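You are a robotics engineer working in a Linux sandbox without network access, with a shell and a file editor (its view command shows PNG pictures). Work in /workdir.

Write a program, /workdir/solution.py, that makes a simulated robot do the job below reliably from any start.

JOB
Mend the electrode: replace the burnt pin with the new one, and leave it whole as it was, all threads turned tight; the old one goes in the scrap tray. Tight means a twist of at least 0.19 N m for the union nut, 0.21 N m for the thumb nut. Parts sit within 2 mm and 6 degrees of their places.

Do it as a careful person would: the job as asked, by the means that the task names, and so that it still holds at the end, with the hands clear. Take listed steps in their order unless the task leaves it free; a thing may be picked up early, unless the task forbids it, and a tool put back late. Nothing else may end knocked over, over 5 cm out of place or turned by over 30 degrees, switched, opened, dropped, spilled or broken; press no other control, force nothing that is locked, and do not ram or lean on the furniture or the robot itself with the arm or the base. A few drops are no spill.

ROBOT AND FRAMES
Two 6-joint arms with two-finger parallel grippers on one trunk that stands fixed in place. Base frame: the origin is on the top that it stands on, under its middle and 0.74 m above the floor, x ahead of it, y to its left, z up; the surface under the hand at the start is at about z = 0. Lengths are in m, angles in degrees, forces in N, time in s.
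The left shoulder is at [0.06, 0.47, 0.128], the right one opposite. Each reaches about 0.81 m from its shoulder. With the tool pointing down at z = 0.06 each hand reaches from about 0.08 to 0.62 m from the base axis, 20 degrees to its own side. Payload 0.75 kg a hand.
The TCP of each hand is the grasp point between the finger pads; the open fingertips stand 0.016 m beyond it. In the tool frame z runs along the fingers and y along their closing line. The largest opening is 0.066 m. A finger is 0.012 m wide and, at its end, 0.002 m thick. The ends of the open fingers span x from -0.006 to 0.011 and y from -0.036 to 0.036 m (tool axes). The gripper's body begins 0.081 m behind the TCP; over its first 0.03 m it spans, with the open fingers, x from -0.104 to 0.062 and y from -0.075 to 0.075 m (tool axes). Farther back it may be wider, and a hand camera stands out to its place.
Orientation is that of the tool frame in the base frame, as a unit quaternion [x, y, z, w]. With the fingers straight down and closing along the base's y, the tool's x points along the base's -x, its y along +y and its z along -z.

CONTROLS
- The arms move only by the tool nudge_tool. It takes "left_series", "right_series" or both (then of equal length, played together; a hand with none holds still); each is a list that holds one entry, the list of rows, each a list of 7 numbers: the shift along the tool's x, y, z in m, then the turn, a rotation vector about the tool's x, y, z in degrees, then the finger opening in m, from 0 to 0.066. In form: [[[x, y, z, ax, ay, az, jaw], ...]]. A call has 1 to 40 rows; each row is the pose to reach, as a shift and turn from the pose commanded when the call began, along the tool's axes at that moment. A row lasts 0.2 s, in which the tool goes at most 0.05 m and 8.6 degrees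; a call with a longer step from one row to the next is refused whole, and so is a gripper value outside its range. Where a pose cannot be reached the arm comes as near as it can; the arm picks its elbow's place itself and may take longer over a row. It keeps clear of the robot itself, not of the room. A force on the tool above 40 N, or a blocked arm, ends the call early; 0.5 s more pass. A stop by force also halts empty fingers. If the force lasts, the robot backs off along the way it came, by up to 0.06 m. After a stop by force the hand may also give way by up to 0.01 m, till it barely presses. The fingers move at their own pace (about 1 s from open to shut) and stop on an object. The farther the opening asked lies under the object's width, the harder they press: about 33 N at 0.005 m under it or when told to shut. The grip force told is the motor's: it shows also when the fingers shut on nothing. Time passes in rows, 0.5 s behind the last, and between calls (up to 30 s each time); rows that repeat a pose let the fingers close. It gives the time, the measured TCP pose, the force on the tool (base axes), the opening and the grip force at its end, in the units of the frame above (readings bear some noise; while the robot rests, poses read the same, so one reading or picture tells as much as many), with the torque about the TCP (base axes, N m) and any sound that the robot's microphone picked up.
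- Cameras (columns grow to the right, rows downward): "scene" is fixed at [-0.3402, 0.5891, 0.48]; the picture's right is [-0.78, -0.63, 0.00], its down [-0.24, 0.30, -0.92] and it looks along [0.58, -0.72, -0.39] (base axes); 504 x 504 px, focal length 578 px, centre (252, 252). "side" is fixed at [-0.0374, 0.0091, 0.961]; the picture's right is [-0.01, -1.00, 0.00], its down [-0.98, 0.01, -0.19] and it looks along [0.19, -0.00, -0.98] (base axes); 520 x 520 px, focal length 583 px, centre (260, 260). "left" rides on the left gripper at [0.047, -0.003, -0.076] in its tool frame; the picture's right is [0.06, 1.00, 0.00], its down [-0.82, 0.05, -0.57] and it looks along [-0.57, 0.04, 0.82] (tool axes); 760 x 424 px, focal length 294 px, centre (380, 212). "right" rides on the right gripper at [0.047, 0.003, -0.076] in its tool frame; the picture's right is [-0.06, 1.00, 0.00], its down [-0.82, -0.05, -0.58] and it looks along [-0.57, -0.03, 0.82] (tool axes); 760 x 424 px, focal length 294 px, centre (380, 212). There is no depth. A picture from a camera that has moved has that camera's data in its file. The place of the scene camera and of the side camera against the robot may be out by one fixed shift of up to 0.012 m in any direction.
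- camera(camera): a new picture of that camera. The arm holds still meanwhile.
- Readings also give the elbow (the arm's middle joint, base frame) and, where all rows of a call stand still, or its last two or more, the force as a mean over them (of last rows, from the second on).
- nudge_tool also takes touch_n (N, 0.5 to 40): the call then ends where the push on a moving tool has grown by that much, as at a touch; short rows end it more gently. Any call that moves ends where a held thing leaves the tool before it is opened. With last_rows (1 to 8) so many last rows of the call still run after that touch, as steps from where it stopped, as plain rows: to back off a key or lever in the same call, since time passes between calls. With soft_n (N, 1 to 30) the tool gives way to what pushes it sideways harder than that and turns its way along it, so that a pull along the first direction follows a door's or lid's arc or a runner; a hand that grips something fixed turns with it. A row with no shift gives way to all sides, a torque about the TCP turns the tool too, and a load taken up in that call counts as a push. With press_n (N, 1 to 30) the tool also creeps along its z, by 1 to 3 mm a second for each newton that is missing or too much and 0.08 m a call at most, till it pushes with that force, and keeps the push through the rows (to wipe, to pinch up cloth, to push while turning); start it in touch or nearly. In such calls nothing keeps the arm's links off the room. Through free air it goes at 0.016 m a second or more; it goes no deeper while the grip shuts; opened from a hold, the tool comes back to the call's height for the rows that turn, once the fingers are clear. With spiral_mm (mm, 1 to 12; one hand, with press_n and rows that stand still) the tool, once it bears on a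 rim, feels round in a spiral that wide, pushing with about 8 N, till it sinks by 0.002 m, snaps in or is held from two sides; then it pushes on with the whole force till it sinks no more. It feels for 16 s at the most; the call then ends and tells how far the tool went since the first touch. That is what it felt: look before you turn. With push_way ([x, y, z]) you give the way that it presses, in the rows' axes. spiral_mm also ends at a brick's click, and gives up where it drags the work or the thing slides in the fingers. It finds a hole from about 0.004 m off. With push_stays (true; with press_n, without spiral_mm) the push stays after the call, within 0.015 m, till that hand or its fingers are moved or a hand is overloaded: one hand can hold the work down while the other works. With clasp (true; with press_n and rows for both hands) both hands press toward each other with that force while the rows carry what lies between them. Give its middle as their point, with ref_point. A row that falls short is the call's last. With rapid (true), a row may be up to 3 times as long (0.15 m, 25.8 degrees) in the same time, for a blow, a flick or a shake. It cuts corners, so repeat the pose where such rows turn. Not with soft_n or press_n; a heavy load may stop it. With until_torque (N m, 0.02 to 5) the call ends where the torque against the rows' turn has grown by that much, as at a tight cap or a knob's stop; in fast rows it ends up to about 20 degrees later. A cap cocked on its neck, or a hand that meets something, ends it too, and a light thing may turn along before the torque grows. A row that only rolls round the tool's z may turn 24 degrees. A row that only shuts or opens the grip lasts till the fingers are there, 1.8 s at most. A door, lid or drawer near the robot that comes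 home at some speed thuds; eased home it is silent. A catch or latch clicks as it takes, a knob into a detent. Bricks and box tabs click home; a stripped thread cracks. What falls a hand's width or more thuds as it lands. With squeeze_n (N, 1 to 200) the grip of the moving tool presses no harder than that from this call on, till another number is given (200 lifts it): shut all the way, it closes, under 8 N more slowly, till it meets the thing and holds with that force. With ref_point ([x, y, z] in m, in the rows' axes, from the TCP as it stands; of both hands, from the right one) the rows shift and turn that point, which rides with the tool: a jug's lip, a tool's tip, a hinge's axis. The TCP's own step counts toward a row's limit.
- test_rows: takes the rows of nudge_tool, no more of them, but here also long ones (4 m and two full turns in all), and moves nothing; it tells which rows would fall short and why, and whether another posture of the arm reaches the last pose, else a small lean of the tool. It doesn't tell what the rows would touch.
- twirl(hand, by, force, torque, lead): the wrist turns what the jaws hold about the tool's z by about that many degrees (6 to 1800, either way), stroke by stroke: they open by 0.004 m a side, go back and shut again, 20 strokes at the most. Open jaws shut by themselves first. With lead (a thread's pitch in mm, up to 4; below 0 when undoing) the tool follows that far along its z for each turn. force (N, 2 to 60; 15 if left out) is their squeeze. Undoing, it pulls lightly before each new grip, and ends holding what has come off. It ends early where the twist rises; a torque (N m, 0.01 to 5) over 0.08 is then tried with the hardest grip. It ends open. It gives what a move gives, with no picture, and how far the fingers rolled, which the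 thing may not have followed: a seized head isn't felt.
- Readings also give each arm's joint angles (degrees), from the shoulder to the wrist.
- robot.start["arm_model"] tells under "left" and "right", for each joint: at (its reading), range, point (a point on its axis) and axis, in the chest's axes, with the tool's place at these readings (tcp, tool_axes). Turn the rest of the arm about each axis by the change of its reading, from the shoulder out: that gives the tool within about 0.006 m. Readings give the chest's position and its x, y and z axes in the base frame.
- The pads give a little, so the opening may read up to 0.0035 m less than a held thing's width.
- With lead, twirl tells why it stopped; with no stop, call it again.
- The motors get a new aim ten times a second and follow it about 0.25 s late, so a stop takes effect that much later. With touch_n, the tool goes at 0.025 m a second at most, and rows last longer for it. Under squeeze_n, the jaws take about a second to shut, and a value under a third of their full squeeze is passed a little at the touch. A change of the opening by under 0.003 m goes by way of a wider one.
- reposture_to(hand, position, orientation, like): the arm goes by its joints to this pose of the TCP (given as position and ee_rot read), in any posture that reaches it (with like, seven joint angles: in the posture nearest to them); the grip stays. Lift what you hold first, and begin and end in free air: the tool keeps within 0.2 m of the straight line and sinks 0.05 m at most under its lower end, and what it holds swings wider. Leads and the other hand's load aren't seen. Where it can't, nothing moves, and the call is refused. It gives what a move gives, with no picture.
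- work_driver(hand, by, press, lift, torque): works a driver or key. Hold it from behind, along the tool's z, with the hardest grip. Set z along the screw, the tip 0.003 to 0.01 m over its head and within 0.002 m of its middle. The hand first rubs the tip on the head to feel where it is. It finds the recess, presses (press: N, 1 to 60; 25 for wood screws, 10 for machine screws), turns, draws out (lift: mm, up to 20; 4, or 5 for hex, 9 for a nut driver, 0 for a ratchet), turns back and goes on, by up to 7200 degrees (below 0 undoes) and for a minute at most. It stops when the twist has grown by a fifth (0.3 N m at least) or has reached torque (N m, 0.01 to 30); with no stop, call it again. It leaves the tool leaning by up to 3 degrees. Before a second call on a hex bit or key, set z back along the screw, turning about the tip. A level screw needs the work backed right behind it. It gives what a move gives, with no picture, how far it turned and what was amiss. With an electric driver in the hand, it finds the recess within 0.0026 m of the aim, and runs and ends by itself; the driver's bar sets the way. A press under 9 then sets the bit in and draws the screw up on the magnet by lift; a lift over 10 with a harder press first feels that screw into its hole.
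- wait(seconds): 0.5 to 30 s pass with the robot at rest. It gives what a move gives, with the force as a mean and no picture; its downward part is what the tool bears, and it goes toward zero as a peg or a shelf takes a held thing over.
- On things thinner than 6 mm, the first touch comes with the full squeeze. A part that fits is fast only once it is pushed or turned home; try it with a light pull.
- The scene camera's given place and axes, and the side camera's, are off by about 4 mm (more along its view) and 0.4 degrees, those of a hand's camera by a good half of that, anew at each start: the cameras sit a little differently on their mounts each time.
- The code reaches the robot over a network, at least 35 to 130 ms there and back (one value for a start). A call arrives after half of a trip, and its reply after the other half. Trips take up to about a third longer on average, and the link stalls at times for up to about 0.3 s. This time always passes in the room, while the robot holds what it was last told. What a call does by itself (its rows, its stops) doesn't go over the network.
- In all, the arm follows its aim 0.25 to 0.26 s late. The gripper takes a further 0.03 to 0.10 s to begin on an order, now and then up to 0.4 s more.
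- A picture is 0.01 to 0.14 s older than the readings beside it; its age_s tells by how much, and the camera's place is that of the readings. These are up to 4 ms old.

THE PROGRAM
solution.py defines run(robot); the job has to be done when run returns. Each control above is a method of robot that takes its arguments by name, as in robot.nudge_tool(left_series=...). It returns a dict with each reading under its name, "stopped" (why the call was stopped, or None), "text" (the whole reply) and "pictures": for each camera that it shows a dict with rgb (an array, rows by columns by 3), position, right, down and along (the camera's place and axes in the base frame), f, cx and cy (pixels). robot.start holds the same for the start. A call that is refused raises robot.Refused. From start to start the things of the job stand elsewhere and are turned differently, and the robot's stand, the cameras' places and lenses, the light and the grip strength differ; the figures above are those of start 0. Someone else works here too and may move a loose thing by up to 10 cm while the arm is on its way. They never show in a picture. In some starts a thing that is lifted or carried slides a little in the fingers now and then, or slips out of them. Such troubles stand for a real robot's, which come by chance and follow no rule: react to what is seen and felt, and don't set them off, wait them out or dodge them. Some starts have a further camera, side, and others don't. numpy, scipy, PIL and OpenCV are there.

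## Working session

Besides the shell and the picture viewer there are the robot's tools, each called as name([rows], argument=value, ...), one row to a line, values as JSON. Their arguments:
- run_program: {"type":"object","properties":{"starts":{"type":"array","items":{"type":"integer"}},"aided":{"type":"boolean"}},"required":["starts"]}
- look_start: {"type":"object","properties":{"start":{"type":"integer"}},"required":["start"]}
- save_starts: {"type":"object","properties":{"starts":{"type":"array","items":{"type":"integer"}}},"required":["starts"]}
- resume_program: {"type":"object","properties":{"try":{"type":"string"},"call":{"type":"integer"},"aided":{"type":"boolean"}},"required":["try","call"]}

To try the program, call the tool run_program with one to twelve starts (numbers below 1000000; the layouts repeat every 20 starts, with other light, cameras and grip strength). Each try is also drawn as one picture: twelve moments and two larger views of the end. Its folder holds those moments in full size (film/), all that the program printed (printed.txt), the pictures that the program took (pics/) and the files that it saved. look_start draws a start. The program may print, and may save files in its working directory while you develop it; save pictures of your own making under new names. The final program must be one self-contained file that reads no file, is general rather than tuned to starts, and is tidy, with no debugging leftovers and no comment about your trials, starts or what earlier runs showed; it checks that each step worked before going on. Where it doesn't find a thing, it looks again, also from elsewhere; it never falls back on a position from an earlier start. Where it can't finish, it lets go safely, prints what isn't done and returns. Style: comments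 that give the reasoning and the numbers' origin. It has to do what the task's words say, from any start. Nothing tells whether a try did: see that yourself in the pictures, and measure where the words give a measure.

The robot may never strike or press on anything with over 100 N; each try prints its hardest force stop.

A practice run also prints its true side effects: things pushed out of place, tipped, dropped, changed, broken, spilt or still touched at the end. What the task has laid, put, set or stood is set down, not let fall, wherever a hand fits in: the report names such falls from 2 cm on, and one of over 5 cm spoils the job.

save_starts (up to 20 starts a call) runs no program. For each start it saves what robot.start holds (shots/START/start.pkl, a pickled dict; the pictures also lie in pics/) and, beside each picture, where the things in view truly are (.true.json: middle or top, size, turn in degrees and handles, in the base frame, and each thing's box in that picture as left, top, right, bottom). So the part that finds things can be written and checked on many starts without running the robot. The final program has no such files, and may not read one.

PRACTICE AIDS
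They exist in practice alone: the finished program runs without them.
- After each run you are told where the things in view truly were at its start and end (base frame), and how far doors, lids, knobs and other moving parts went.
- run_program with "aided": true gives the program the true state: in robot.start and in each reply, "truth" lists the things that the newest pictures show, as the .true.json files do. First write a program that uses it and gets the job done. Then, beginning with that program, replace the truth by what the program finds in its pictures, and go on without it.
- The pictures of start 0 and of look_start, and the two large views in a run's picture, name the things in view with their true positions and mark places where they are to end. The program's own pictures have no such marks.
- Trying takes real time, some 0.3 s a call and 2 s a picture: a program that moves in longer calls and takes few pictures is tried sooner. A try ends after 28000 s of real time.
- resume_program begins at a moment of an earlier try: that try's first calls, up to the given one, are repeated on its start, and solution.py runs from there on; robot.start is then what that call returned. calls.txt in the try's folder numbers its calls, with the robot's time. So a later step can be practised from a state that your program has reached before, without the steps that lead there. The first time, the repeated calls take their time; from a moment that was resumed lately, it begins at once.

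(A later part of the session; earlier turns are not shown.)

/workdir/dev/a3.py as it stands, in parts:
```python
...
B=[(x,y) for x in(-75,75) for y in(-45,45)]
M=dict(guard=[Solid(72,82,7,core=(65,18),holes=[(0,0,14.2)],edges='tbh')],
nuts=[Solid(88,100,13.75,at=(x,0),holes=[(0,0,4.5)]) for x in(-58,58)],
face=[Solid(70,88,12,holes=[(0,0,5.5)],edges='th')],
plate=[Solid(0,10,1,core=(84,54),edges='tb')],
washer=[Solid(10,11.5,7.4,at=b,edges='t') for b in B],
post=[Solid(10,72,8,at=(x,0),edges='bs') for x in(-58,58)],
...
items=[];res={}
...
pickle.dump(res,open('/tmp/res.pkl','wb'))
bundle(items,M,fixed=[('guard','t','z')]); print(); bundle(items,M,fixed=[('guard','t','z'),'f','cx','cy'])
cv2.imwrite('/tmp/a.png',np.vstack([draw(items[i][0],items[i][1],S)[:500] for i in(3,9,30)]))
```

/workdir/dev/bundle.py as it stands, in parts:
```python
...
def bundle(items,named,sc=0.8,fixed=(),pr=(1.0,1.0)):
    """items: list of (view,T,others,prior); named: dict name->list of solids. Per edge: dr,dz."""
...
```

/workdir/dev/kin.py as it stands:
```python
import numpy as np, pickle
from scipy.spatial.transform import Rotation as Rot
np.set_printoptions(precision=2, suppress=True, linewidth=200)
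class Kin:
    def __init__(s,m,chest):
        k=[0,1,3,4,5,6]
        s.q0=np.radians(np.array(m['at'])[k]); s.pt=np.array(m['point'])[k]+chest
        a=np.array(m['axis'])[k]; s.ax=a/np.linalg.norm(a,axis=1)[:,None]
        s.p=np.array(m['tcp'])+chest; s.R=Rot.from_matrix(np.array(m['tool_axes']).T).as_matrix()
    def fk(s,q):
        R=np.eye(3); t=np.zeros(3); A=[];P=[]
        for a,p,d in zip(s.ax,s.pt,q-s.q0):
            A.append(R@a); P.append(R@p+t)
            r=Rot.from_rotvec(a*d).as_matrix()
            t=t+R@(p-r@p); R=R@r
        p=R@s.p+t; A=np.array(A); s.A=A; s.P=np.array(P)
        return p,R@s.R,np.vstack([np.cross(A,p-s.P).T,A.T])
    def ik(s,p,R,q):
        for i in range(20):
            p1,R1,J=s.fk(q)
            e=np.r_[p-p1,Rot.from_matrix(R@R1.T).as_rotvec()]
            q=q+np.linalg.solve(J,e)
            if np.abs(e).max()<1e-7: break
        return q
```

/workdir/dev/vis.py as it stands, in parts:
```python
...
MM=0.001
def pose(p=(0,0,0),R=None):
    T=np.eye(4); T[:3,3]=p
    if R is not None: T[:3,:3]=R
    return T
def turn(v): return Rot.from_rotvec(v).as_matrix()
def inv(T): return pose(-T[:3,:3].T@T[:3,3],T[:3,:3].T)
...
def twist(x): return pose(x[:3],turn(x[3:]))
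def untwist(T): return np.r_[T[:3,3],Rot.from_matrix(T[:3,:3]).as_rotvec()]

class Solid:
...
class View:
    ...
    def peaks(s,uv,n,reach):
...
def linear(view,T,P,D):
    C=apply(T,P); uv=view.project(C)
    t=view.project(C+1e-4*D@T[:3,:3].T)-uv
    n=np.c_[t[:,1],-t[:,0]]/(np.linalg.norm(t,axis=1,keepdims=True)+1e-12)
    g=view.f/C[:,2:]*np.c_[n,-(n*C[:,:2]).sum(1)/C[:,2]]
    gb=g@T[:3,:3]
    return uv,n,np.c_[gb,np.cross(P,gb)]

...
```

```bash
cd /workdir/dev; python3 - <<'EOF'
s=open('a3.py').read()
s=s.replace("guard=[Solid(72,82,7,core=(65,18),holes=[(0,0,14.2)],edges='tbh')]","guard=[Solid(72,81.5,6.95,core=(65,18),holes=[(0,0,14.2)],edges='tbh')]").replace("Solid(0,10,1,core","Solid(0,9.5,1.4,core").replace("Solid(10,11.5,7.4","Solid(10,11.2,7.4").replace("Solid(88,100,13.75","Solid(88,99.9,13.7").replace("Solid(70,88,12,holes=[(0,0,5.5)],edges='th')","Solid(70,87.5,11.95,edges='t')")
s=s.replace("bundle(items,M,fixed=[('guard','t','z')]); print(); ","")
open('a3.py','w').write(s)
EOF
python3 a3.py; cat > a4.py <<'EOF'
from vis import *
from kin import Kin
import pickle
from scipy.optimize import least_squares
res=pickle.load(open('/tmp/res.pkl','rb'))
for (run,h),L in res.items():
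    log,rec,pics,am=pickle.load(open(f'../runs/{run}/log.pkl','rb'))
    K=Kin(am[h],np.array(log[0][2]['chest position']))
    J=pose([.15 if run[-1]=='0' else .1,0,0],turn([0,0,-np.pi/2]))
    Ms=[inv(pose(r[h+'_position'],Rot.from_quat(r[h+'_ee_rot']).as_matrix()))@rd for r,rd,*_ in L]
    M0=pose(np.mean([m[:3,3] for m in Ms],0),Rot.from_matrix([m[:3,:3] for m in Ms]).mean().as_matrix())
    Q=[]
    for r,rd,*_ in L:
        Tt=rd@inv(M0); Q.append(K.ik(Tt[:3,3],Tt[:3,:3],np.radians(np.array(r[h+'_joint angles'])[[0,1,3,4,5,6]])))
    def pred(x,q):
        p,R,Jq=K.fk(q); P=K.P
        arm=lambda i,pt: np.cross(pt-P[i],[0,0,-1])@K.A[i]
        dq=x[:6]+np.array([0,x[12]*(arm(1,P[4])),x[13]*arm(2,P[4]),0,0,0])
        p,R,_=K.fk(q+dq)
        return pose(p,R)@M0@twist(x[6:12])
    def f(x,show=False):
        o=[]
        for q,(r,rd,Cw,H,T,cmd) in zip(Q,L):
            C=pred(x,q); e=untwist(inv(T)@inv(C)@J)
            w,V=np.linalg.eigh(H); o.append(np.sqrt(np.maximum(w,0))*(V.T@e)*0.5)
            if show:
                tcp=(C@inv(M0@twist(x[6:12])))[:3,3]; tm=(Cw@inv(M0@twist(x[6:12])))[:3,3]
                cov=np.linalg.inv(H+1e-6*np.eye(6))
                print('  ',np.degrees(q).round(0),'tcp res',(tm-tcp)*1000,'rot',np.degrees(untwist(Cw@inv(C))[3:]),'chi',np.linalg.norm(o[-1]).round(1),'sd rot',np.degrees(np.sqrt(np.diag(cov)[3:])))
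        o.append(x/np.r_[[.04]*6,[.0015]*3,[.003]*3,.05,.05])
        return np.concatenate(o)
    s=least_squares(f,np.zeros(14),x_scale=.01,loss='soft_l1')
    x=s.x; print(run,h,'dq',np.degrees(x[:6]),'cam',M0[:3,:3]@x[6:9]*1000,np.degrees(x[9:12]),'sag',x[12:], M0[:3,3]*1000)
    if run[-1]=='0' or h=='left': f(x,True)
EOF
python3 a4.py
```

```text
guard   t  dr -0.03±0.01 dz +0.00±0.00 n 10927 hit 0.82 rms 0.46
guard   b  dr -0.11±0.04 dz -0.70±0.30 n 3266 hit 0.80 rms 0.49
guard   h  dr +0.02±0.02 dz +0.62±0.11 n 2578 hit 0.87 rms 0.35
nuts    t  dr +0.00±0.01 dz -0.00±0.06 n 5484 hit 0.86 rms 0.32
nuts    b  dr +0.10±0.03 dz +0.11±0.11 n 2704 hit 0.81 rms 0.38
nuts    s  dr -0.02±0.02               n 1439 hit 0.80 rms 0.61
nuts    h  dr -0.08±0.02 dz -0.58±0.07 n 1857 hit 0.85 rms 0.48
face    t  dr -0.01±0.02 dz -0.12±0.09 n 2653 hit 0.86 rms 0.31
plate   t  dr +0.14±0.06 dz -0.28±0.18 n 6094 hit 0.81 rms 0.38
plate   b  dr +0.30±0.13 dz +0.64±0.75 n 241 hit 0.86 rms 0.22
washer  t  dr +0.03±0.03 dz -0.17±0.13 n 1908 hit 0.79 rms 0.60
post    b  dr -0.25±0.41 dz -0.05±0.93 n 27 hit 0.74 rms 0.40
post    s  dr +0.11±0.25               n 45 hit 0.78 rms 0.18
stud    t  dr +0.03±0.03 dz -0.24±0.09 n 1094 hit 0.84 rms 0.31
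f          dr -0.00±0.00               n 0 hit 0.00 rms 0.00
cx         dr +0.00±0.00               n 0 hit 0.00 rms 0.00
cy         dr -0.00±0.00               n 0 hit 0.00 rms 0.00
003_start0 right dq [ 0.95 -0.24  0.77 -0.89 -2.05  3.06] cam [0.71 0.73 1.11] [0.16 0.09 0.07] sag [ 0.   -0.02] [ 46.94   3.19 -75.6 ]
   [ 72. -15. 102.  -1.  93.  72.] tcp res [-3.04  0.36  3.12] rot [-0.41 -0.29 -0.26] chi 6.7 sd rot [0.15 0.15 0.11]
   [76.  4. 82. -1. 95. 76.] tcp res [-1.82  0.46  0.83] rot [-0.17 -0.25 -0.15] chi 5.4 sd rot [0.15 0.15 0.09]
   [ 79.  27.  48.  -1. 106.  79.] tcp res [-0.2   0.13  0.16] rot [-0.08 -0.15 -0.15] chi 2.2 sd rot [0.14 0.2  0.1 ]
   [75. 15. 84. -1. 82. 75.] tcp res [-1.62 -0.    0.68] rot [-0.28 -0.74 -0.2 ] chi 8.2 sd rot [0.09 0.12 0.05]
   [79. 25. 70. -1. 85. 79.] tcp res [-0.02  0.14  0.13] rot [ 0.05  0.04 -0.03] chi 1.9 sd rot [0.12 0.11 0.06]
   [80. 40. 45. -1. 95. 80.] tcp res [ 0.4  -0.19  0.13] rot [ 0.1  -0.14 -0.08] chi 6.3 sd rot [0.08 0.08 0.06]
   [80. 27. 60. -1. 95. 80.] tcp res [-0.57 -0.11  0.12] rot [ 0.02 -0.1  -0.07] chi 3.6 sd rot [0.13 0.15 0.08]
   [79. 26. 69. -1. 85. 79.] tcp res [-0.16 -0.02 -0.06] rot [-0.01 -0.05 -0.02] chi 1.6 sd rot [0.1  0.11 0.06]
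   [79. 26. 70. -1. 85. 40.] tcp res [-0.23  0.25 -0.07] rot [ 0.03 -0.31 -0.01] chi 3.2 sd rot [0.12 0.15 0.09]
   [79. 26. 70. -1. 85. -1.] tcp res [-0.43  0.17 -0.55] rot [ 0.16 -0.3  -0.05] chi 2.6 sd rot [0.08 0.17 0.09]
   [ 79.  26.  70.  -1.  85. -51.] tcp res [-0.44  0.52 -0.18] rot [-0.33 -0.4  -0.13] chi 3.8 sd rot [0.07 0.14 0.07]
   [  79.   26.   70.   -1.   85. -101.] tcp res [-0.65  0.34 -0.22] rot [-0.31 -0.61 -0.08] chi 3.8 sd rot [0.11 0.11 0.05]
   [79. 26. 70. -1. 85. -1.] tcp res [-0.4   0.08 -0.37] rot [ 0.09 -0.32 -0.07] chi 2.2 sd rot [0.08 0.17 0.09]
   [79. 26. 70. -0. 85. 79.] tcp res [-0.05  0.15  0.12] rot [ 0.01  0.01 -0.03] chi 1.6 sd rot [0.11 0.11 0.06]
   [ 79.  26.  70.  -0.  85. 119.] tcp res [-0.57  0.09 -0.05] rot [-0.07 -0.41 -0.08] chi 2.4 sd rot [0.11 0.14 0.08]
   [ 79.  26.  70.  -1.  85. 159.] tcp res [-0.38  0.12 -0.46] rot [-0.31 -0.48 -0.13] chi 4.0 sd rot [0.08 0.14 0.06]
   [73. 28. 65. -0. 87. 73.] tcp res [-0.09 -0.88  0.34] rot [ 0.   -0.49 -0.17] chi 7.8 sd rot [0.09 0.14 0.06]
   [72. 29. 71. -0. 79. 73.] tcp res [ 0.1  -0.6   0.16] rot [-0.1  -0.47 -0.18] chi 7.3 sd rot [0.06 0.1  0.04]
003_start0 left dq [ 0.16 -0.32  1.69  1.15 -1.6  -0.57] cam [-2.23  2.59  3.11] [0.16 0.1  0.05] sag [-0.01 -0.07] [ 47.02  -2.57 -76.06]
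   [ 72. -15. 102.  -0.  92.  72.] tcp res [-0.6   0.85  2.91] rot [0.2  0.16 0.11] chi 3.3 sd rot [0.15 0.13 0.1 ]
   [76.  4. 81. -0. 95. 76.] tcp res [0.22 0.58 1.06] rot [-0.02  0.18  0.11] chi 1.9 sd rot [0.15 0.14 0.09]
   [ 79.  27.  47.  -0. 106.  79.] tcp res [1.56 0.71 0.18] rot [-0.14  0.28  0.09] chi 5.1 sd rot [0.15 0.19 0.1 ]
   [75. 15. 85. -0. 82. 75.] tcp res [-0.01  0.03  0.13] rot [ 0.    0.04 -0.01] chi 0.9 sd rot [0.09 0.1  0.05]
   [79. 24. 71. -0. 85. 79.] tcp res [0.5  0.03 0.02] rot [-0.06  0.43 -0.01] chi 1.8 sd rot [0.14 0.11 0.06]
   [80. 39. 45. -0. 96. 81.] tcp res [1.83 0.68 0.02] rot [-0.28  1.47  0.02] chi 9.7 sd rot [0.09 0.09 0.06]
   [79. 26. 61. -0. 95. 80.] tcp res [-0.37 -0.31  0.24] rot [ 0.06 -0.42  0.13] chi 5.6 sd rot [0.11 0.15 0.08]
   [79. 25. 70. -0. 85. 80.] tcp res [ 0.37 -0.12 -0.13] rot [-0.07  0.26 -0.02] chi 2.2 sd rot [0.11 0.11 0.06]
   [79. 25. 70. -1. 85. 40.] tcp res [0.22 0.01 0.06] rot [-0.14  0.12 -0.02] chi 1.9 sd rot [0.11 0.16 0.08]
   [79. 25. 70. -1. 85. -0.] tcp res [ 0.23  0.08 -0.25] rot [-0.22  0.02 -0.04] chi 2.0 sd rot [0.08 0.17 0.09]
   [ 79.  25.  70.  -1.  85. -50.] tcp res [-0.19  0.05 -0.48] rot [-0.12 -0.09  0.06] chi 1.5 sd rot [0.08 0.16 0.08]
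   [  79.   25.   70.   -1.   85. -100.] tcp res [-0.44  0.06 -0.28] rot [-0.03 -0.33 -0.03] chi 1.5 sd rot [0.16 0.12 0.06]
   [79. 25. 70. -1. 85. -1.] tcp res [-0.01  0.02 -0.49] rot [-0.13  0.04 -0.04] chi 1.5 sd rot [0.08 0.17 0.09]
   [79. 25. 70. -0. 85. 79.] tcp res [ 0.64 -0.01 -0.36] rot [-0.06  0.44 -0.01] chi 2.2 sd rot [0.14 0.11 0.06]
   [ 79.  25.  70.  -0.  85. 119.] tcp res [1.51 0.46 0.32] rot [-0.39  1.24 -0.17] chi 8.1 sd rot [0.08 0.16 0.08]
   [ 79.  25.  70.  -1.  85. 159.] tcp res [ 0.34  0.19 -0.65] rot [ 0.09  0.01 -0.  ] chi 3.3 sd rot [0.08 0.15 0.07]
   [73. 28. 65. -0. 87. 72.] tcp res [ 0.31  0.85 -0.75] rot [-0.   -0.06  0.01] chi 5.3 sd rot [0.09 0.15 0.06]
   [72. 29. 72. -0. 78. 72.] tcp res [-0.22  0.31 -0.26] rot [-0.06 -0.2  -0.06] chi 3.4 sd rot [0.06 0.11 0.04]
003_start1 right dq [ 0.15  0.45  0.14 -0.11 -0.42  0.13] cam [-4.47 -1.3   1.91] [0.12 0.02 0.03] sag [-0.01  0.  ] [ 46.7    2.58 -75.52]
003_start1 left dq [ 0.09  0.54 -0.66 -1.24  1.33  1.61] cam [ 1.49  1.76 -2.44] [-0.02  0.21  0.08] sag [-0.01  0.01] [ 46.79  -2.91 -76.01]
   [84.  2. 83. -0. 94. 84.] tcp res [1.31 0.24 0.53] rot [ 0.    0.38 -0.03] chi 1.9 sd rot [0.15 0.16 0.09]
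   [ 85.  24.  52.  -0. 104.  85.] tcp res [ 1.76 -0.02  0.11] rot [-0.01  0.49 -0.09] chi 2.5 sd rot [0.16 0.22 0.1 ]
   [82. 13. 88. -0. 80. 82.] tcp res [ 0.64  0.01 -0.14] rot [-0.    0.26 -0.08] chi 3.1 sd rot [0.09 0.11 0.05]
   [85. 23. 73. -0. 84. 85.] tcp res [0.73 0.13 0.02] rot [-0.    0.57 -0.06] chi 2.3 sd rot [0.18 0.13 0.07]
   [86. 38. 48. -0. 94. 86.] tcp res [0.56 0.07 0.34] rot [-0.2   0.62 -0.06] chi 2.7 sd rot [0.14 0.09 0.06]
   [85. 25. 62. -0. 94. 85.] tcp res [1.35 0.04 0.16] rot [ 0.03  0.46 -0.07] chi 4.8 sd rot [0.12 0.18 0.08]
   [85. 24. 72. -0. 85. 85.] tcp res [0.56 0.04 0.08] rot [-0.04  0.62 -0.1 ] chi 2.1 sd rot [0.19 0.13 0.07]
   [85. 24. 72. -0. 85. 46.] tcp res [ 0.46 -0.   -0.11] rot [-0.05  0.4  -0.12] chi 3.2 sd rot [0.09 0.16 0.08]
   [85. 24. 72. -1. 85.  6.] tcp res [ 0.52  0.16 -0.44] rot [-0.14  0.43 -0.05] chi 2.9 sd rot [0.09 0.15 0.07]
   [ 85.  24.  72.  -0.  84. -45.] tcp res [ 0.6   0.2  -0.08] rot [-0.23  0.73  0.02] chi 5.7 sd rot [0.08 0.18 0.07]
   [ 85.  24.  72.  -1.  84. -94.] tcp res [-0.85  0.41  0.28] rot [-0.35 -0.97  0.12] chi 7.5 sd rot [0.09 0.11 0.06]
   [85. 24. 72. -0. 84.  5.] tcp res [ 0.64  0.1  -0.23] rot [-0.06  0.44 -0.04] chi 2.7 sd rot [0.09 0.14 0.07]
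   [85. 24. 73. -0. 84. 85.] tcp res [0.74 0.08 0.04] rot [-0.03  0.57 -0.09] chi 2.6 sd rot [0.18 0.13 0.06]
   [ 85.  24.  73.  -0.  84. 125.] tcp res [ 0.29 -0.25  0.06] rot [-0.02  0.31 -0.05] chi 2.9 sd rot [0.09 0.17 0.09]
   [ 85.  24.  72.  -0.  84. 165.] tcp res [ 0.49 -0.14  0.05] rot [ 0.12  0.4  -0.01] chi 2.3 sd rot [0.09 0.15 0.09]
   [78. 26. 77. -0. 77. 78.] tcp res [-0.13 -0.36  0.13] rot [-0.04 -0.   -0.03] chi 2.5 sd rot [0.07 0.16 0.05]
```

```bash
cd /workdir/dev; cat > a5.py <<'EOF'
from vis import *
import pickle
from scipy.optimize import least_squares
def mount(p,r,h): return inv(pose(r[h+'_position'],Rot.from_quat(r[h+'_ee_rot']).as_matrix()))@View(p).read
groups=[]
for run in('003_start0','003_start1'):
    log,rec,pics,am=pickle.load(open(f'../runs/{run}/log.pkl','rb'))
    for h in('right','left'):
        L=[(View(p),r[h+'_opening'],mount(p,r,h)) for hh,tag,p,r,c in pics if hh==h and tag=='finger' and r[h+'_opening']>0.015]
        groups.append((run+h,L))
for s in range(20):
    d=pickle.load(open(f'../shots/{s}/start.pkl','rb'))
    for h in('right','left'): groups.append((f'{s}{h}',[(View(d['pictures'][h]),d[h+'_opening'],mount(d['pictures'][h],d,h))]))
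M0={}
for h in('right','left'):
    Ms=[m for n,L in groups if n.endswith(h) for v,o,m in L]
    M0[h]=pose(np.mean([m[:3,3] for m in Ms],0),Rot.from_matrix([m[:3,:3] for m in Ms]).mean().as_matrix())
    print(h,M0[h][:3,3]*1000,np.degrees(untwist(M0[h])[3:]),np.round(M0[h][:3,:3].T,4).tolist(), np.std([m[:3,3] for m in Ms],0)*1000)
# rough triangulation on start 1 right
v,o,_=groups[2][1][0]; M=M0['right'].copy(); M[:3,3]+=np.array([-4.47,-1.3,1.91])*MM
def ray(uv): return M[:3,:3]@np.r_[(np.array(uv)-v.c)/v.f,1]
def tri(uv1,o1,uv2,o2):
    a,b=ray(uv1),ray(uv2); t=np.linalg.lstsq(np.c_[a,-b],[0,(o1-o2)/2,0],rcond=None)[0]
    return (M[:3,3]+t[0]*a-[0,o1/2,0])*1000
os=[o for v,o,m in groups[2][1]]; print(os)
print(tri((489,132),os[0],(422,135),os[2]),tri((484,162),os[0],(421,166),os[2]))
def line(a1,b1,a2,b2):
    n1=np.cross(ray(a1),ray(b1)); n2=np.cross(ray(a2),ray(b2))
    c1=n1@(M[:3,3]-[0,os[0]/2,0]); c2=n2@(M[:3,3]-[0,os[2]/2,0])
    return [np.linalg.solve([n1,n2,[0,0,1]],[c1,c2,z])*1000 for z in(.015,-.03)]
print(line((484,162),(601,424),(421,166),(480,424)),line((489,132),(760,174),(422,135),(574,179)))
pickle.dump((M0,[(n,[(dict(rgb=v.rgb,f=v.f,cx=380,cy=212,position=v.read[:3,3],right=v.read[:3,0],down=v.read[:3,1],along=v.read[:3,2]),o) for v,o,m in L]) for n,L in groups]),open('/tmp/fg.pkl','wb'))
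im=np.vstack([cv2.resize((255*(groups[2][1][i][0].rgb[100:,300:,::-1]/255.)**.5).astype(np.uint8),None,fx=2,fy=2) for i in(0,2)]); cv2.imwrite('/tmp/a.png',im)
EOF
python3 a5.py
```

```text
right [ 46.89   2.91 -75.59] [-26.86 -28.52  90.25] [[-0.0604, 0.9982, -0.0002], [-0.8168, -0.0496, -0.5748], [-0.5737, -0.0345, 0.8183]] [0.49 0.45 0.19]
left [ 46.92  -2.76 -75.99] [-28.1  -26.41  83.64] [[0.0598, 0.9982, -0.0007], [-0.8168, 0.0485, -0.5749], [-0.5738, 0.0349, 0.8183]] [0.33 0.37 0.18]
[0.0659, 0.045, 0.0251]
[ 8.69  0.15 13.79] [-1.29  0.02 13.69]
[array([-0.84, -0.09, 15.  ]), array([-12.45,   1.92, -30.  ])] [array([ 7.94,  1.9 , 15.  ]), array([ 19.78,  11.14, -30.  ])]
```

View /tmp/a.png

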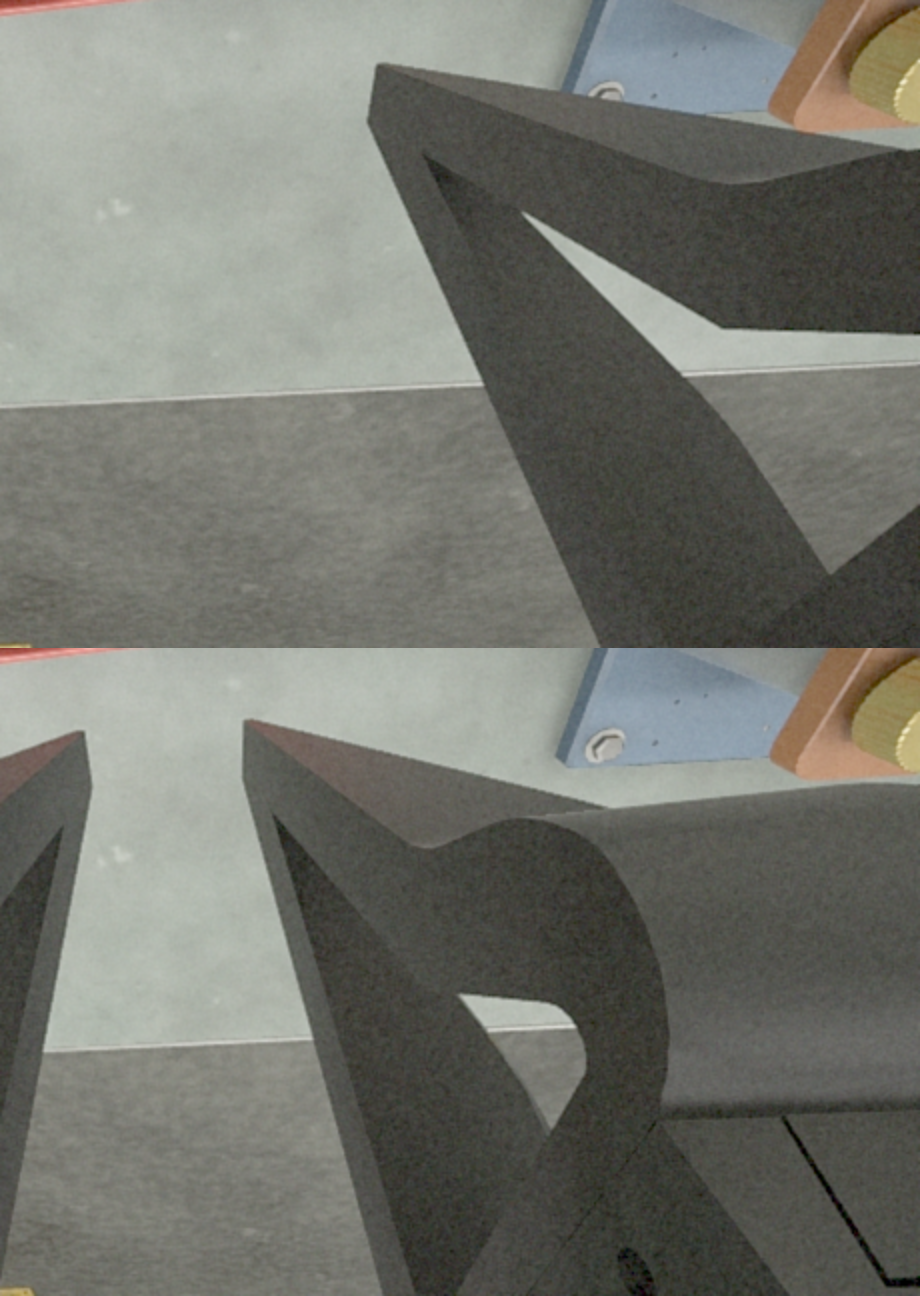

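```bash
cd /workdir/dev; cat > a6.py <<'EOF'
from vis import *
import pickle
M0,groups=pickle.load(open('/tmp/fg.pkl','rb'))
groups=[(n,[(View(p),o) for p,o in L]) for n,L in groups]
lines=np.array([[[-1.6,0,12],[-12.45,1.5,-30]],[[0,0,14],[7.5,0,14]],[[8.7,2.4,12],[17.1,9.1,-20]]])
free=[(0,1),(1,2),(0,1)]
def pts(lines,o):
    P=[];D=[];K=[]
    for i,(a,b) in enumerate(lines):
        u=np.linspace(0,1,12 if i==1 else 30)[:,None]
        for sg in(1,-1):
            m=np.array([1,sg,1])
            P.append(((a+u*(b-a))*MM+[0,o/2,0])*m); D.append(np.tile((b-a)*m/np.linalg.norm(b-a),(len(u),1))); K+= [(i,x,sg) for x in u[:,0]]
    return np.vstack(P),np.vstack(D),K
X={n:np.zeros(6) for n,L in groups}
pr=np.diag([1/.0015**2]*3+[1/.0023**2]*3)
for it,sc in enumerate([8,8,6,5,4,3,2,1.5,1,1,.8,.8,.8,.8,.8]):
    H=np.eye(12)*.3; b=np.zeros(12); keep=[]; st_=[]
    for n,L in groups:
        h='right' if n.endswith('right') else 'left'
        M=M0[h].copy(); M[:3,3]+=X[n][:3]; M[:3,:3]=turn(X[n][3:])@M[:3,:3]
        Js=[];Gs=[];Ws=[];Ys=[]
        for v,o in L:
            P,D,K=pts(lines,o); uv,nn,J=linear(v,inv(M),P,D)
            ok=(uv>3).all(1)&(uv<[757,421]).all(1)
            if o<.03: ok&=np.array([not(k[0]==2 and k[1]>.6) for k in K])
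            at,st=v.peaks(uv,nn,int(3*sc+1))
            w=st**2*np.exp(-.5*(at/sc)**2); S=w.sum(1); goal=(w*at).sum(1)/(S+1e-9); c=S/(S+.15)*ok
            G=np.zeros((len(P),12))
            for j,(i,u,sg) in enumerate(K):
                for e,wt in enumerate((1-u,u)):
                    for a,ax in enumerate(free[i]): G[j,i*4+e*2+a]=J[j,ax]*wt*MM*(sg if ax==1 else 1)
            Js.append(-np.c_[J[:,:3],np.cross(P-M[:3,3],J[:,:3])]);Gs.append(G);Ws.append(c/sc/sc/6);Ys.append(goal)
        J,G,W,Y=np.vstack(Js),np.vstack(Gs),np.concatenate(Ws),np.concatenate(Ys)
        A=np.linalg.inv(J.T@(W[:,None]*J)+pr); B=J.T@(W[:,None]*G); a=J.T@(W*Y)-pr@X[n]
        H+=G.T@(W[:,None]*G)-B.T@A@B; b+=G.T@(W*Y)-B.T@A@a; keep.append((n,A,B,a)); st_.append((W.mean()*sc*sc*6,np.sqrt((W*Y*Y).sum()/W.sum())))
    g=np.linalg.solve(H,b) if it>2 else np.zeros(12)
    for n,A,B,a in keep: X[n]=X[n]+A@(a-B@g)
    for i in range(3):
        for e in range(2):
            for a,ax in enumerate(free[i]): lines[i,e,ax]+=g[i*4+e*2+a]
print(lines.round(2).tolist())
for (n,A,B,a),s in zip(keep,st_): print(n,X[n][:3]*1000,np.degrees(X[n][3:]),np.array(s),np.sqrt(np.diag(A)[:3])*1000)
x=np.array(list(X.values())); print(x.mean(0)[:3]*1000,x.std(0)[:3]*1000,np.degrees(x.std(0)[3:]))
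EOF
python3 a6.py
```

```text
[[[-2.35, 0.34, 12.0], [-17.42, 4.46, -30.0]], [[0.0, -0.1, 15.39], [7.5, 0.02, 15.65]], [[9.45, 3.4, 12.0], [15.8, 17.68, -20.0]]]
003_start0right [1.19 0.74 0.23] [-0.06  0.05  0.08] [0.87 0.14] [0.15 0.2  0.23]
003_start0left [-1.78  2.41  4.  ] [-0.01  0.06 -0.25] [0.86 0.25] [0.14 0.18 0.21]
003_start1right [-3.96 -1.3   2.55] [-0.02  0.02  0.19] [0.87 0.19] [0.14 0.18 0.21]
003_start1left [ 2.01  1.93 -1.93] [-0.09 -0.03 -0.05] [0.87 0.18] [0.16 0.2  0.24]
0right [1.26 0.72 0.15] [-0.05  0.02  0.05] [0.89 0.13] [0.17 0.24 0.29]
0left [-1.74  2.55  4.  ] [ 0.03  0.03 -0.19] [0.9  0.28] [0.15 0.22 0.26]
1right [-3.9  -1.36  2.32] [-0.04 -0.02  0.16] [0.9  0.23] [0.15 0.22 0.26]
1left [ 2.03  2.01 -2.25] [-0.06 -0.02 -0.01] [0.9  0.17] [0.17 0.24 0.3 ]
2right [ 2.04 -2.03  0.99] [0.03 0.   0.02] [0.89 0.21] [0.17 0.24 0.29]
2left [-0.75 -0.35 -0.55] [ 0.01 -0.02 -0.08] [0.9  0.24] [0.17 0.23 0.28]
3right [-0.54 -1.32  4.  ] [-0.09  0.03  0.18] [0.91 0.25] [0.15 0.23 0.26]
3left [ 2.05  0.77 -3.26] [-0.05  0.02 -0.01] [0.88 0.24] [0.18 0.24 0.31]
4right [ 0.01 -0.6  -2.16] [-0.02 -0.05  0.08] [0.9  0.26] [0.17 0.24 0.29]
4left [ 0.13 -1.99 -2.38] [-0.01 -0.03  0.1 ] [0.91 0.16] [0.17 0.24 0.29]
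5right [-0.09 -0.83 -1.1 ] [ 0.09 -0.01 -0.08] [0.91 0.17] [0.17 0.23 0.29]
5left [ 1.46  0.53 -2.86] [-0.01 -0.03 -0.01] [0.9  0.14] [0.18 0.24 0.3 ]
6right [ 0.76 -0.73 -0.25] [ 0.07  0.01 -0.03] [0.89 0.26] [0.17 0.24 0.29]
6left [-0.92  2.44  1.7 ] [-0.   -0.02 -0.12] [0.89 0.25] [0.16 0.23 0.27]
7right [ 1.8  -0.36 -1.46] [ 0.02  0.02 -0.  ] [0.9  0.19] [0.17 0.24 0.3 ]
7left [-0.76 -0.52  2.29] [-0.03  0.    0.04] [0.89 0.16] [0.16 0.23 0.27]
8right [ 0.59  2.55 -0.04] [ 0.    0.02 -0.02] [0.89 0.16] [0.17 0.23 0.29]
8left [ 1.11 -1.4  -0.36] [ 0.01  0.01 -0.03] [0.9  0.17] [0.17 0.24 0.29]
9right [-0.48 -1.39 -2.78] [ 0.15 -0.03 -0.19] [0.91 0.26] [0.17 0.24 0.29]
9left [-0.19  0.31 -1.1 ] [ 0.03  0.02 -0.09] [0.89 0.19] [0.17 0.24 0.29]
10right [ 1.31 -0.37 -2.34] [0.02 0.02 0.05] [0.89 0.25] [0.17 0.24 0.3 ]
10left [-0.24 -0.41  0.97] [ 0.05 -0.02 -0.05] [0.9  0.21] [0.16 0.23 0.28]
11right [-2.07  3.72  2.19] [-0.08  0.    0.12] [0.91 0.26] [0.16 0.23 0.27]
11left [-1.26 -0.12  1.95] [-0.04 -0.01  0.09] [0.91 0.17] [0.16 0.23 0.27]
12right [ 0.17  0.33 -2.46] [ 0.04 -0.01  0.02] [0.91 0.22] [0.17 0.24 0.29]
12left [-0.87  0.52 -1.48] [ 0.04 -0.06 -0.14] [0.89 0.27] [0.17 0.24 0.29]
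13right [ 1.74 -1.65 -4.64] [ 0.05 -0.01 -0.01] [0.91 0.26] [0.18 0.24 0.31]
13left [-1.52  0.7  -0.51] [-0.    0.   -0.08] [0.9 0.2] [0.17 0.23 0.28]
14right [-1.53 -3.48  0.57] [ 0.06 -0.04  0.01] [0.91 0.14] [0.16 0.23 0.27]
14left [ 2.1   1.64 -0.27] [ 0.06  0.04 -0.16] [0.9 0.3] [0.17 0.24 0.29]
15right [1.66 0.02 0.9 ] [0.04 0.05 0.01] [0.9  0.26] [0.17 0.24 0.28]
15left [-0.61 -1.76  1.9 ] [-0.09  0.04  0.13] [0.89 0.27] [0.16 0.23 0.28]
16right [-0.95 -0.41 -0.44] [-0.   -0.01  0.04] [0.9  0.18] [0.16 0.23 0.28]
16left [-0.26 -1.53  2.56] [-0.02 -0.    0.03] [0.91 0.18] [0.16 0.23 0.27]
17right [-1.08 -0.45  0.18] [-0.04 -0.01  0.14] [0.9 0.2] [0.16 0.23 0.28]
17left [ 0.55 -1.12  0.84] [-0.01  0.03 -0.02] [0.91 0.18] [0.16 0.23 0.28]
18right [ 0.59 -0.02 -1.12] [0.01 0.   0.05] [0.89 0.25] [0.17 0.24 0.29]
18left [ 2.32 -0.41  0.59] [ 0.02  0.02 -0.05] [0.9  0.19] [0.17 0.24 0.29]
19right [ 1.41 -1.21  0.09] [ 0.02 -0.02  0.05] [0.89 0.19] [0.17 0.24 0.29]
19left [-2.85  0.17  0.78] [ 0.05 -0.04 -0.1 ] [0.89 0.21] [0.16 0.23 0.28]
[ 0.   -0.07  0.  ] [1.57 1.47 2.02] [0.05 0.03 0.1 ]
```

```bash
cd /workdir/dev; cat > a7.py <<'EOF'
from vis import *
from kin import Kin
import pickle
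for run in('003_start0','003_start1'):
    log,rec,pics,am=pickle.load(open(f'../runs/{run}/log.pkl','rb'))
    d=pickle.load(open(f'../shots/{run[-1]}/start.pkl','rb'))
    for h in('right','left'):
        K=Kin(am[h],np.array(d['chest position']))
        Ms=np.array([untwist(inv(pose(r[h+'_position'],Rot.from_quat(r[h+'_ee_rot']).as_matrix()))@View(p).read) for hh,tag,p,r,c in pics if hh==h])
        m=untwist(inv(pose(K.p,K.R))@View(d['pictures'][h]).read)
        f=lambda x: np.r_[x[:3]*1000,np.degrees(x[3:])]
        print(run,h,f(Ms.mean(0)),f(Ms.std(0)),f(m), d['chest position'],log[5][2].get('chest position'),log[0][2]['chest position'], (K.p-d[h+'_position'])*1000)
EOF
python3 a7.py; python3 - <<'EOF'
s=open('/workdir/dev/a4.py').read()
s=s.replace("return pose(p,R)@M0@twist(x[6:12])","return J@twist(x[14:20])@inv(J)@pose(p,R)@M0@twist(x[6:12])").replace("[.003]*3,.05,.05]","[.003]*3,.05,.05,[.002]*3,[.01]*3]").replace("np.zeros(14)","np.zeros(20)").replace("'sag',x[12:], M0[:3,3]*1000","'sag',x[12:14],'base',x[14:17]*1000,np.degrees(x[17:])").replace("if run[-1]=='0' or h=='left'","if run[-1]=='0'")
open('/workdir/dev/a4b.py','w').write(s)
EOF
python3 a4b.py
```

```text
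003_start0 right [ 46.98   3.24 -75.58 -26.91 -28.55  90.18] [0.3  0.33 0.14 0.07 0.06 0.04] [ 46.79   3.24 -75.39 -26.9  -28.6   90.22] [-0.0002, -0.0001, 0.1281] [-0.0002, -0.0001, 0.1281] [-0.0002, -0.0001, 0.1281] [-0.1 -0.2  0.1]
003_start0 left [ 47.03  -2.52 -76.05 -28.11 -26.48  83.64] [0.19 0.28 0.2  0.06 0.07 0.04] [ 46.79  -2.13 -75.7  -28.14 -26.51  83.61] [-0.0002, -0.0001, 0.1281] [-0.0002, -0.0001, 0.1281] [-0.0002, -0.0001, 0.1281] [-0.2 -0.1  0.2]
003_start1 right [ 46.61   2.62 -75.51 -26.84 -28.52  90.23] [0.34 0.28 0.16 0.05 0.05 0.04] [ 46.4    2.36 -76.1  -26.8  -28.56  90.23] [-0.0, 0.0002, 0.1277] [-0.0, 0.0002, 0.1277] [-0.0, 0.0002, 0.1277] [ 0.1  0.3 -0.3]
003_start1 left [ 46.71  -2.95 -75.99 -28.01 -26.46  83.66] [0.26 0.3  0.17 0.07 0.05 0.06] [ 46.5   -3.19 -76.23 -28.01 -26.46  83.65] [-0.0, 0.0002, 0.1277] [-0.0, 0.0002, 0.1277] [-0.0, 0.0002, 0.1277] [ 0.   0.4 -0.4]
003_start0 right dq [ 0.88 -0.14  0.11 -0.99 -1.95  2.55] cam [0.52 0.71 1.94] [0.22 0.11 0.08] sag [-0.  0.] base [ 1.71 -1.06 -1.46] [ 0.21 -0.41 -0.57]
   [ 72. -15. 102.  -1.  93.  72.] tcp res [-0.13 -0.33  2.29] rot [-0.22  0.04 -0.12] chi 3.6 sd rot [0.15 0.15 0.11]
   [76.  4. 82. -1. 95. 76.] tcp res [ 0.05 -0.13  0.5 ] rot [-0.03  0.07 -0.01] chi 0.9 sd rot [0.15 0.15 0.09]
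   [ 79.  27.  48.  -1. 106.  79.] tcp res [ 0.64 -0.12  0.23] rot [0.02 0.16 0.01] chi 1.6 sd rot [0.14 0.2  0.1 ]
   [75. 15. 84. -1. 82. 75.] tcp res [-0.76 -0.15  0.47] rot [-0.15 -0.42 -0.08] chi 4.0 sd rot [0.09 0.12 0.05]
   [79. 25. 70. -1. 85. 79.] tcp res [ 0.31 -0.11  0.19] rot [0.16 0.35 0.09] chi 2.0 sd rot [0.12 0.11 0.06]
   [80. 40. 45. -1. 95. 80.] tcp res [ 0.13 -0.12  0.37] rot [0.19 0.16 0.06] chi 1.8 sd rot [0.08 0.08 0.06]
   [80. 27. 60. -1. 95. 80.] tcp res [-0.1  -0.35  0.22] rot [0.12 0.2  0.08] chi 4.3 sd rot [0.13 0.15 0.08]
   [79. 26. 69. -1. 85. 79.] tcp res [ 0.11 -0.25  0.03] rot [0.09 0.25 0.11] chi 2.5 sd rot [0.1  0.11 0.06]
   [79. 26. 70. -1. 85. 40.] tcp res [ 0.07 -0.04  0.02] rot [ 0.18 -0.01  0.12] chi 2.2 sd rot [0.12 0.15 0.09]
   [79. 26. 70. -1. 85. -1.] tcp res [-0.05 -0.14 -0.47] rot [0.35 0.02 0.08] chi 2.0 sd rot [0.08 0.17 0.09]
   [ 79.  26.  70.  -1.  85. -51.] tcp res [ 0.02  0.26 -0.1 ] rot [-0.13 -0.02  0.  ] chi 1.2 sd rot [0.07 0.14 0.07]
   [  79.   26.   70.   -1.   85. -101.] tcp res [-0.15  0.16 -0.13] rot [-0.14 -0.18  0.05] chi 1.3 sd rot [0.11 0.11 0.05]
   [79. 26. 70. -1. 85. -1.] tcp res [-0.01 -0.23 -0.29] rot [0.28 0.01 0.06] chi 1.1 sd rot [0.08 0.17 0.09]
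   [79. 26. 70. -0. 85. 79.] tcp res [ 0.24 -0.08  0.2 ] rot [0.11 0.31 0.1 ] chi 1.9 sd rot [0.11 0.11 0.06]
   [ 79.  26.  70.  -0.  85. 119.] tcp res [-0.27 -0.06  0.03] rot [ 0.   -0.08  0.04] chi 2.3 sd rot [0.11 0.14 0.08]
   [ 79.  26.  70.  -1.  85. 159.] tcp res [-0.03  0.03 -0.38] rot [-0.24 -0.09 -0.01] chi 1.6 sd rot [0.08 0.14 0.06]
   [73. 28. 65. -0. 87. 73.] tcp res [ 0.16 -0.35  0.13] rot [ 0.12 -0.15 -0.04] chi 4.1 sd rot [0.09 0.14 0.06]
   [72. 29. 71. -0. 79. 73.] tcp res [ 0.06 -0.04 -0.05] rot [ 0.02 -0.12 -0.06] chi 2.1 sd rot [0.06 0.1  0.04]
003_start0 left dq [ 0.37  0.    0.1   0.76 -1.51 -0.87] cam [-2.46  2.46  0.79] [0.24 0.13 0.07] sag [-0.01  0.  ] base [-0.73 -0.83 -1.29] [-0.4  -0.25  0.54]
   [ 72. -15. 102.  -0.  92.  72.] tcp res [-0.55  0.46  2.57] rot [0.23 0.02 0.06] chi 2.3 sd rot [0.15 0.13 0.1 ]
   [76.  4. 81. -0. 95. 76.] tcp res [-0.24  0.26  0.9 ] rot [0.03 0.06 0.04] chi 1.9 sd rot [0.15 0.14 0.09]
   [ 79.  27.  47.  -0. 106.  79.] tcp res [0.64 0.24 0.09] rot [-0.03  0.16 -0.05] chi 1.4 sd rot [0.15 0.19 0.1 ]
   [75. 15. 85. -0. 82. 75.] tcp res [-0.05 -0.    0.2 ] rot [ 0.06 -0.1   0.01] chi 1.6 sd rot [0.09 0.1  0.05]
   [79. 24. 71. -0. 85. 79.] tcp res [ 0.25 -0.02  0.07] rot [ 0.01  0.32 -0.01] chi 2.0 sd rot [0.14 0.11 0.06]
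   [80. 39. 45. -0. 96. 81.] tcp res [1.26 0.33 0.19] rot [-0.2   1.35 -0.06] chi 10.4 sd rot [0.09 0.09 0.06]
   [79. 26. 61. -0. 95. 80.] tcp res [-0.9  -0.52  0.3 ] rot [ 0.13 -0.54  0.07] chi 3.9 sd rot [0.11 0.15 0.08]
   [79. 25. 70. -0. 85. 80.] tcp res [ 0.15 -0.12 -0.08] rot [-0.    0.14 -0.02] chi 1.3 sd rot [0.11 0.11 0.06]
   [79. 25. 70. -1. 85. 40.] tcp res [0.11 0.06 0.1 ] rot [-0.11  0.04 -0.02] chi 1.3 sd rot [0.11 0.16 0.08]
   [79. 25. 70. -1. 85. -0.] tcp res [ 0.23  0.14 -0.21] rot [-0.21  0.   -0.04] chi 2.2 sd rot [0.08 0.17 0.09]
   [ 79.  25.  70.  -1.  85. -50.] tcp res [-0.11 -0.   -0.43] rot [-0.06 -0.05  0.05] chi 1.3 sd rot [0.08 0.16 0.08]
   [  79.   25.   70.   -1.   85. -100.] tcp res [-0.38 -0.13 -0.23] rot [ 0.11 -0.28 -0.04] chi 1.3 sd rot [0.16 0.12 0.06]
   [79. 25. 70. -1. 85. -1.] tcp res [-0.02  0.05 -0.45] rot [-0.12  0.02 -0.04] chi 1.3 sd rot [0.08 0.17 0.09]
   [79. 25. 70. -0. 85. 79.] tcp res [ 0.43 -0.02 -0.3 ] rot [ 0.01  0.32 -0.01] chi 1.5 sd rot [0.14 0.11 0.06]
   [ 79.  25.  70.  -0.  85. 119.] tcp res [1.24 0.34 0.38] rot [-0.26  1.12 -0.17] chi 7.5 sd rot [0.08 0.16 0.08]
   [ 79.  25.  70.  -1.  85. 159.] tcp res [ 0.15 -0.01 -0.6 ] rot [ 0.26 -0.07 -0.01] chi 2.7 sd rot [0.08 0.15 0.07]
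   [73. 28. 65. -0. 87. 72.] tcp res [-0.    0.19 -0.18] rot [ 0.02 -0.2  -0.01] chi 3.0 sd rot [0.09 0.15 0.06]
   [72. 29. 72. -0. 78. 72.] tcp res [-0.2  -0.1   0.23] rot [-0.01 -0.34 -0.02] chi 2.9 sd rot [0.06 0.11 0.04]
003_start1 right dq [ 0.14  0.24 -0.06 -0.13 -0.4   0.04] cam [-4.52 -1.26  3.9 ] [0.13 0.01 0.02] sag [-0.01  0.01] base [ 1.22 -0.26 -0.72] [ 0.03 -0.36 -0.11]
003_start1 left dq [ 0.18 -0.01 -0.67 -1.24  1.38  1.78] cam [1.65 1.92 0.11] [-0.06  0.16  0.06] sag [-0.01  0.02] base [ 0.28  0.16 -0.38] [-0.42  0.28 -0.11]
```

```bash
cd /workdir/dev; cat > a8.py <<'EOF'
import pickle,numpy as np,cv2
for s in(1,5,8,12,17):
  for h in('left','right'):
    g=pickle.load(open(f'../shots/{s}/start.pkl','rb'))['pictures'][h]['rgb'].astype(float).mean(2)
    g=cv2.GaussianBlur(g,(0,0),1.0); d=g[:-1]-g[1:]
    xs=np.arange(5,755,5); y=d[:135,xs].argmax(0); a,b,c=d[y-1,xs],d[y,xs],d[y+1,xs]; y=y+.5*(c-a)/(2*b-a-c)
    ok=np.ones(len(xs),bool); u=(xs-380)/380
    for t in(20,8,3,1,.5):
        p=np.polyfit(u[ok],y[ok],2); ok=np.abs(np.polyval(p,u)-y)<t
        if ok.sum()<5: break
    print(s,h,p.round(2),ok.sum())
EOF
python3 a8.py
```

```text
1 left [ -0.79  28.64 113.53] 116
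1 right [ 6.000e-02 -2.202e+01  7.075e+01] 150
5 left [-11.37  15.8  122.02] 29
5 right [ 9.0000e-02 -9.3200e+00  1.1795e+02] 150
8 left [7.0000e-02 5.4200e+00 1.2982e+02] 147
8 right [-44.7   -4.19 112.79] 10
12 left [5.000e-02 3.677e+01 6.801e+01] 150
12 right [ 5.000e-02 -1.319e+01  9.361e+01] 149
17 left [4.000e-02 2.553e+01 9.455e+01] 150
17 right [ 0.11  8.6  67.48] 150
```

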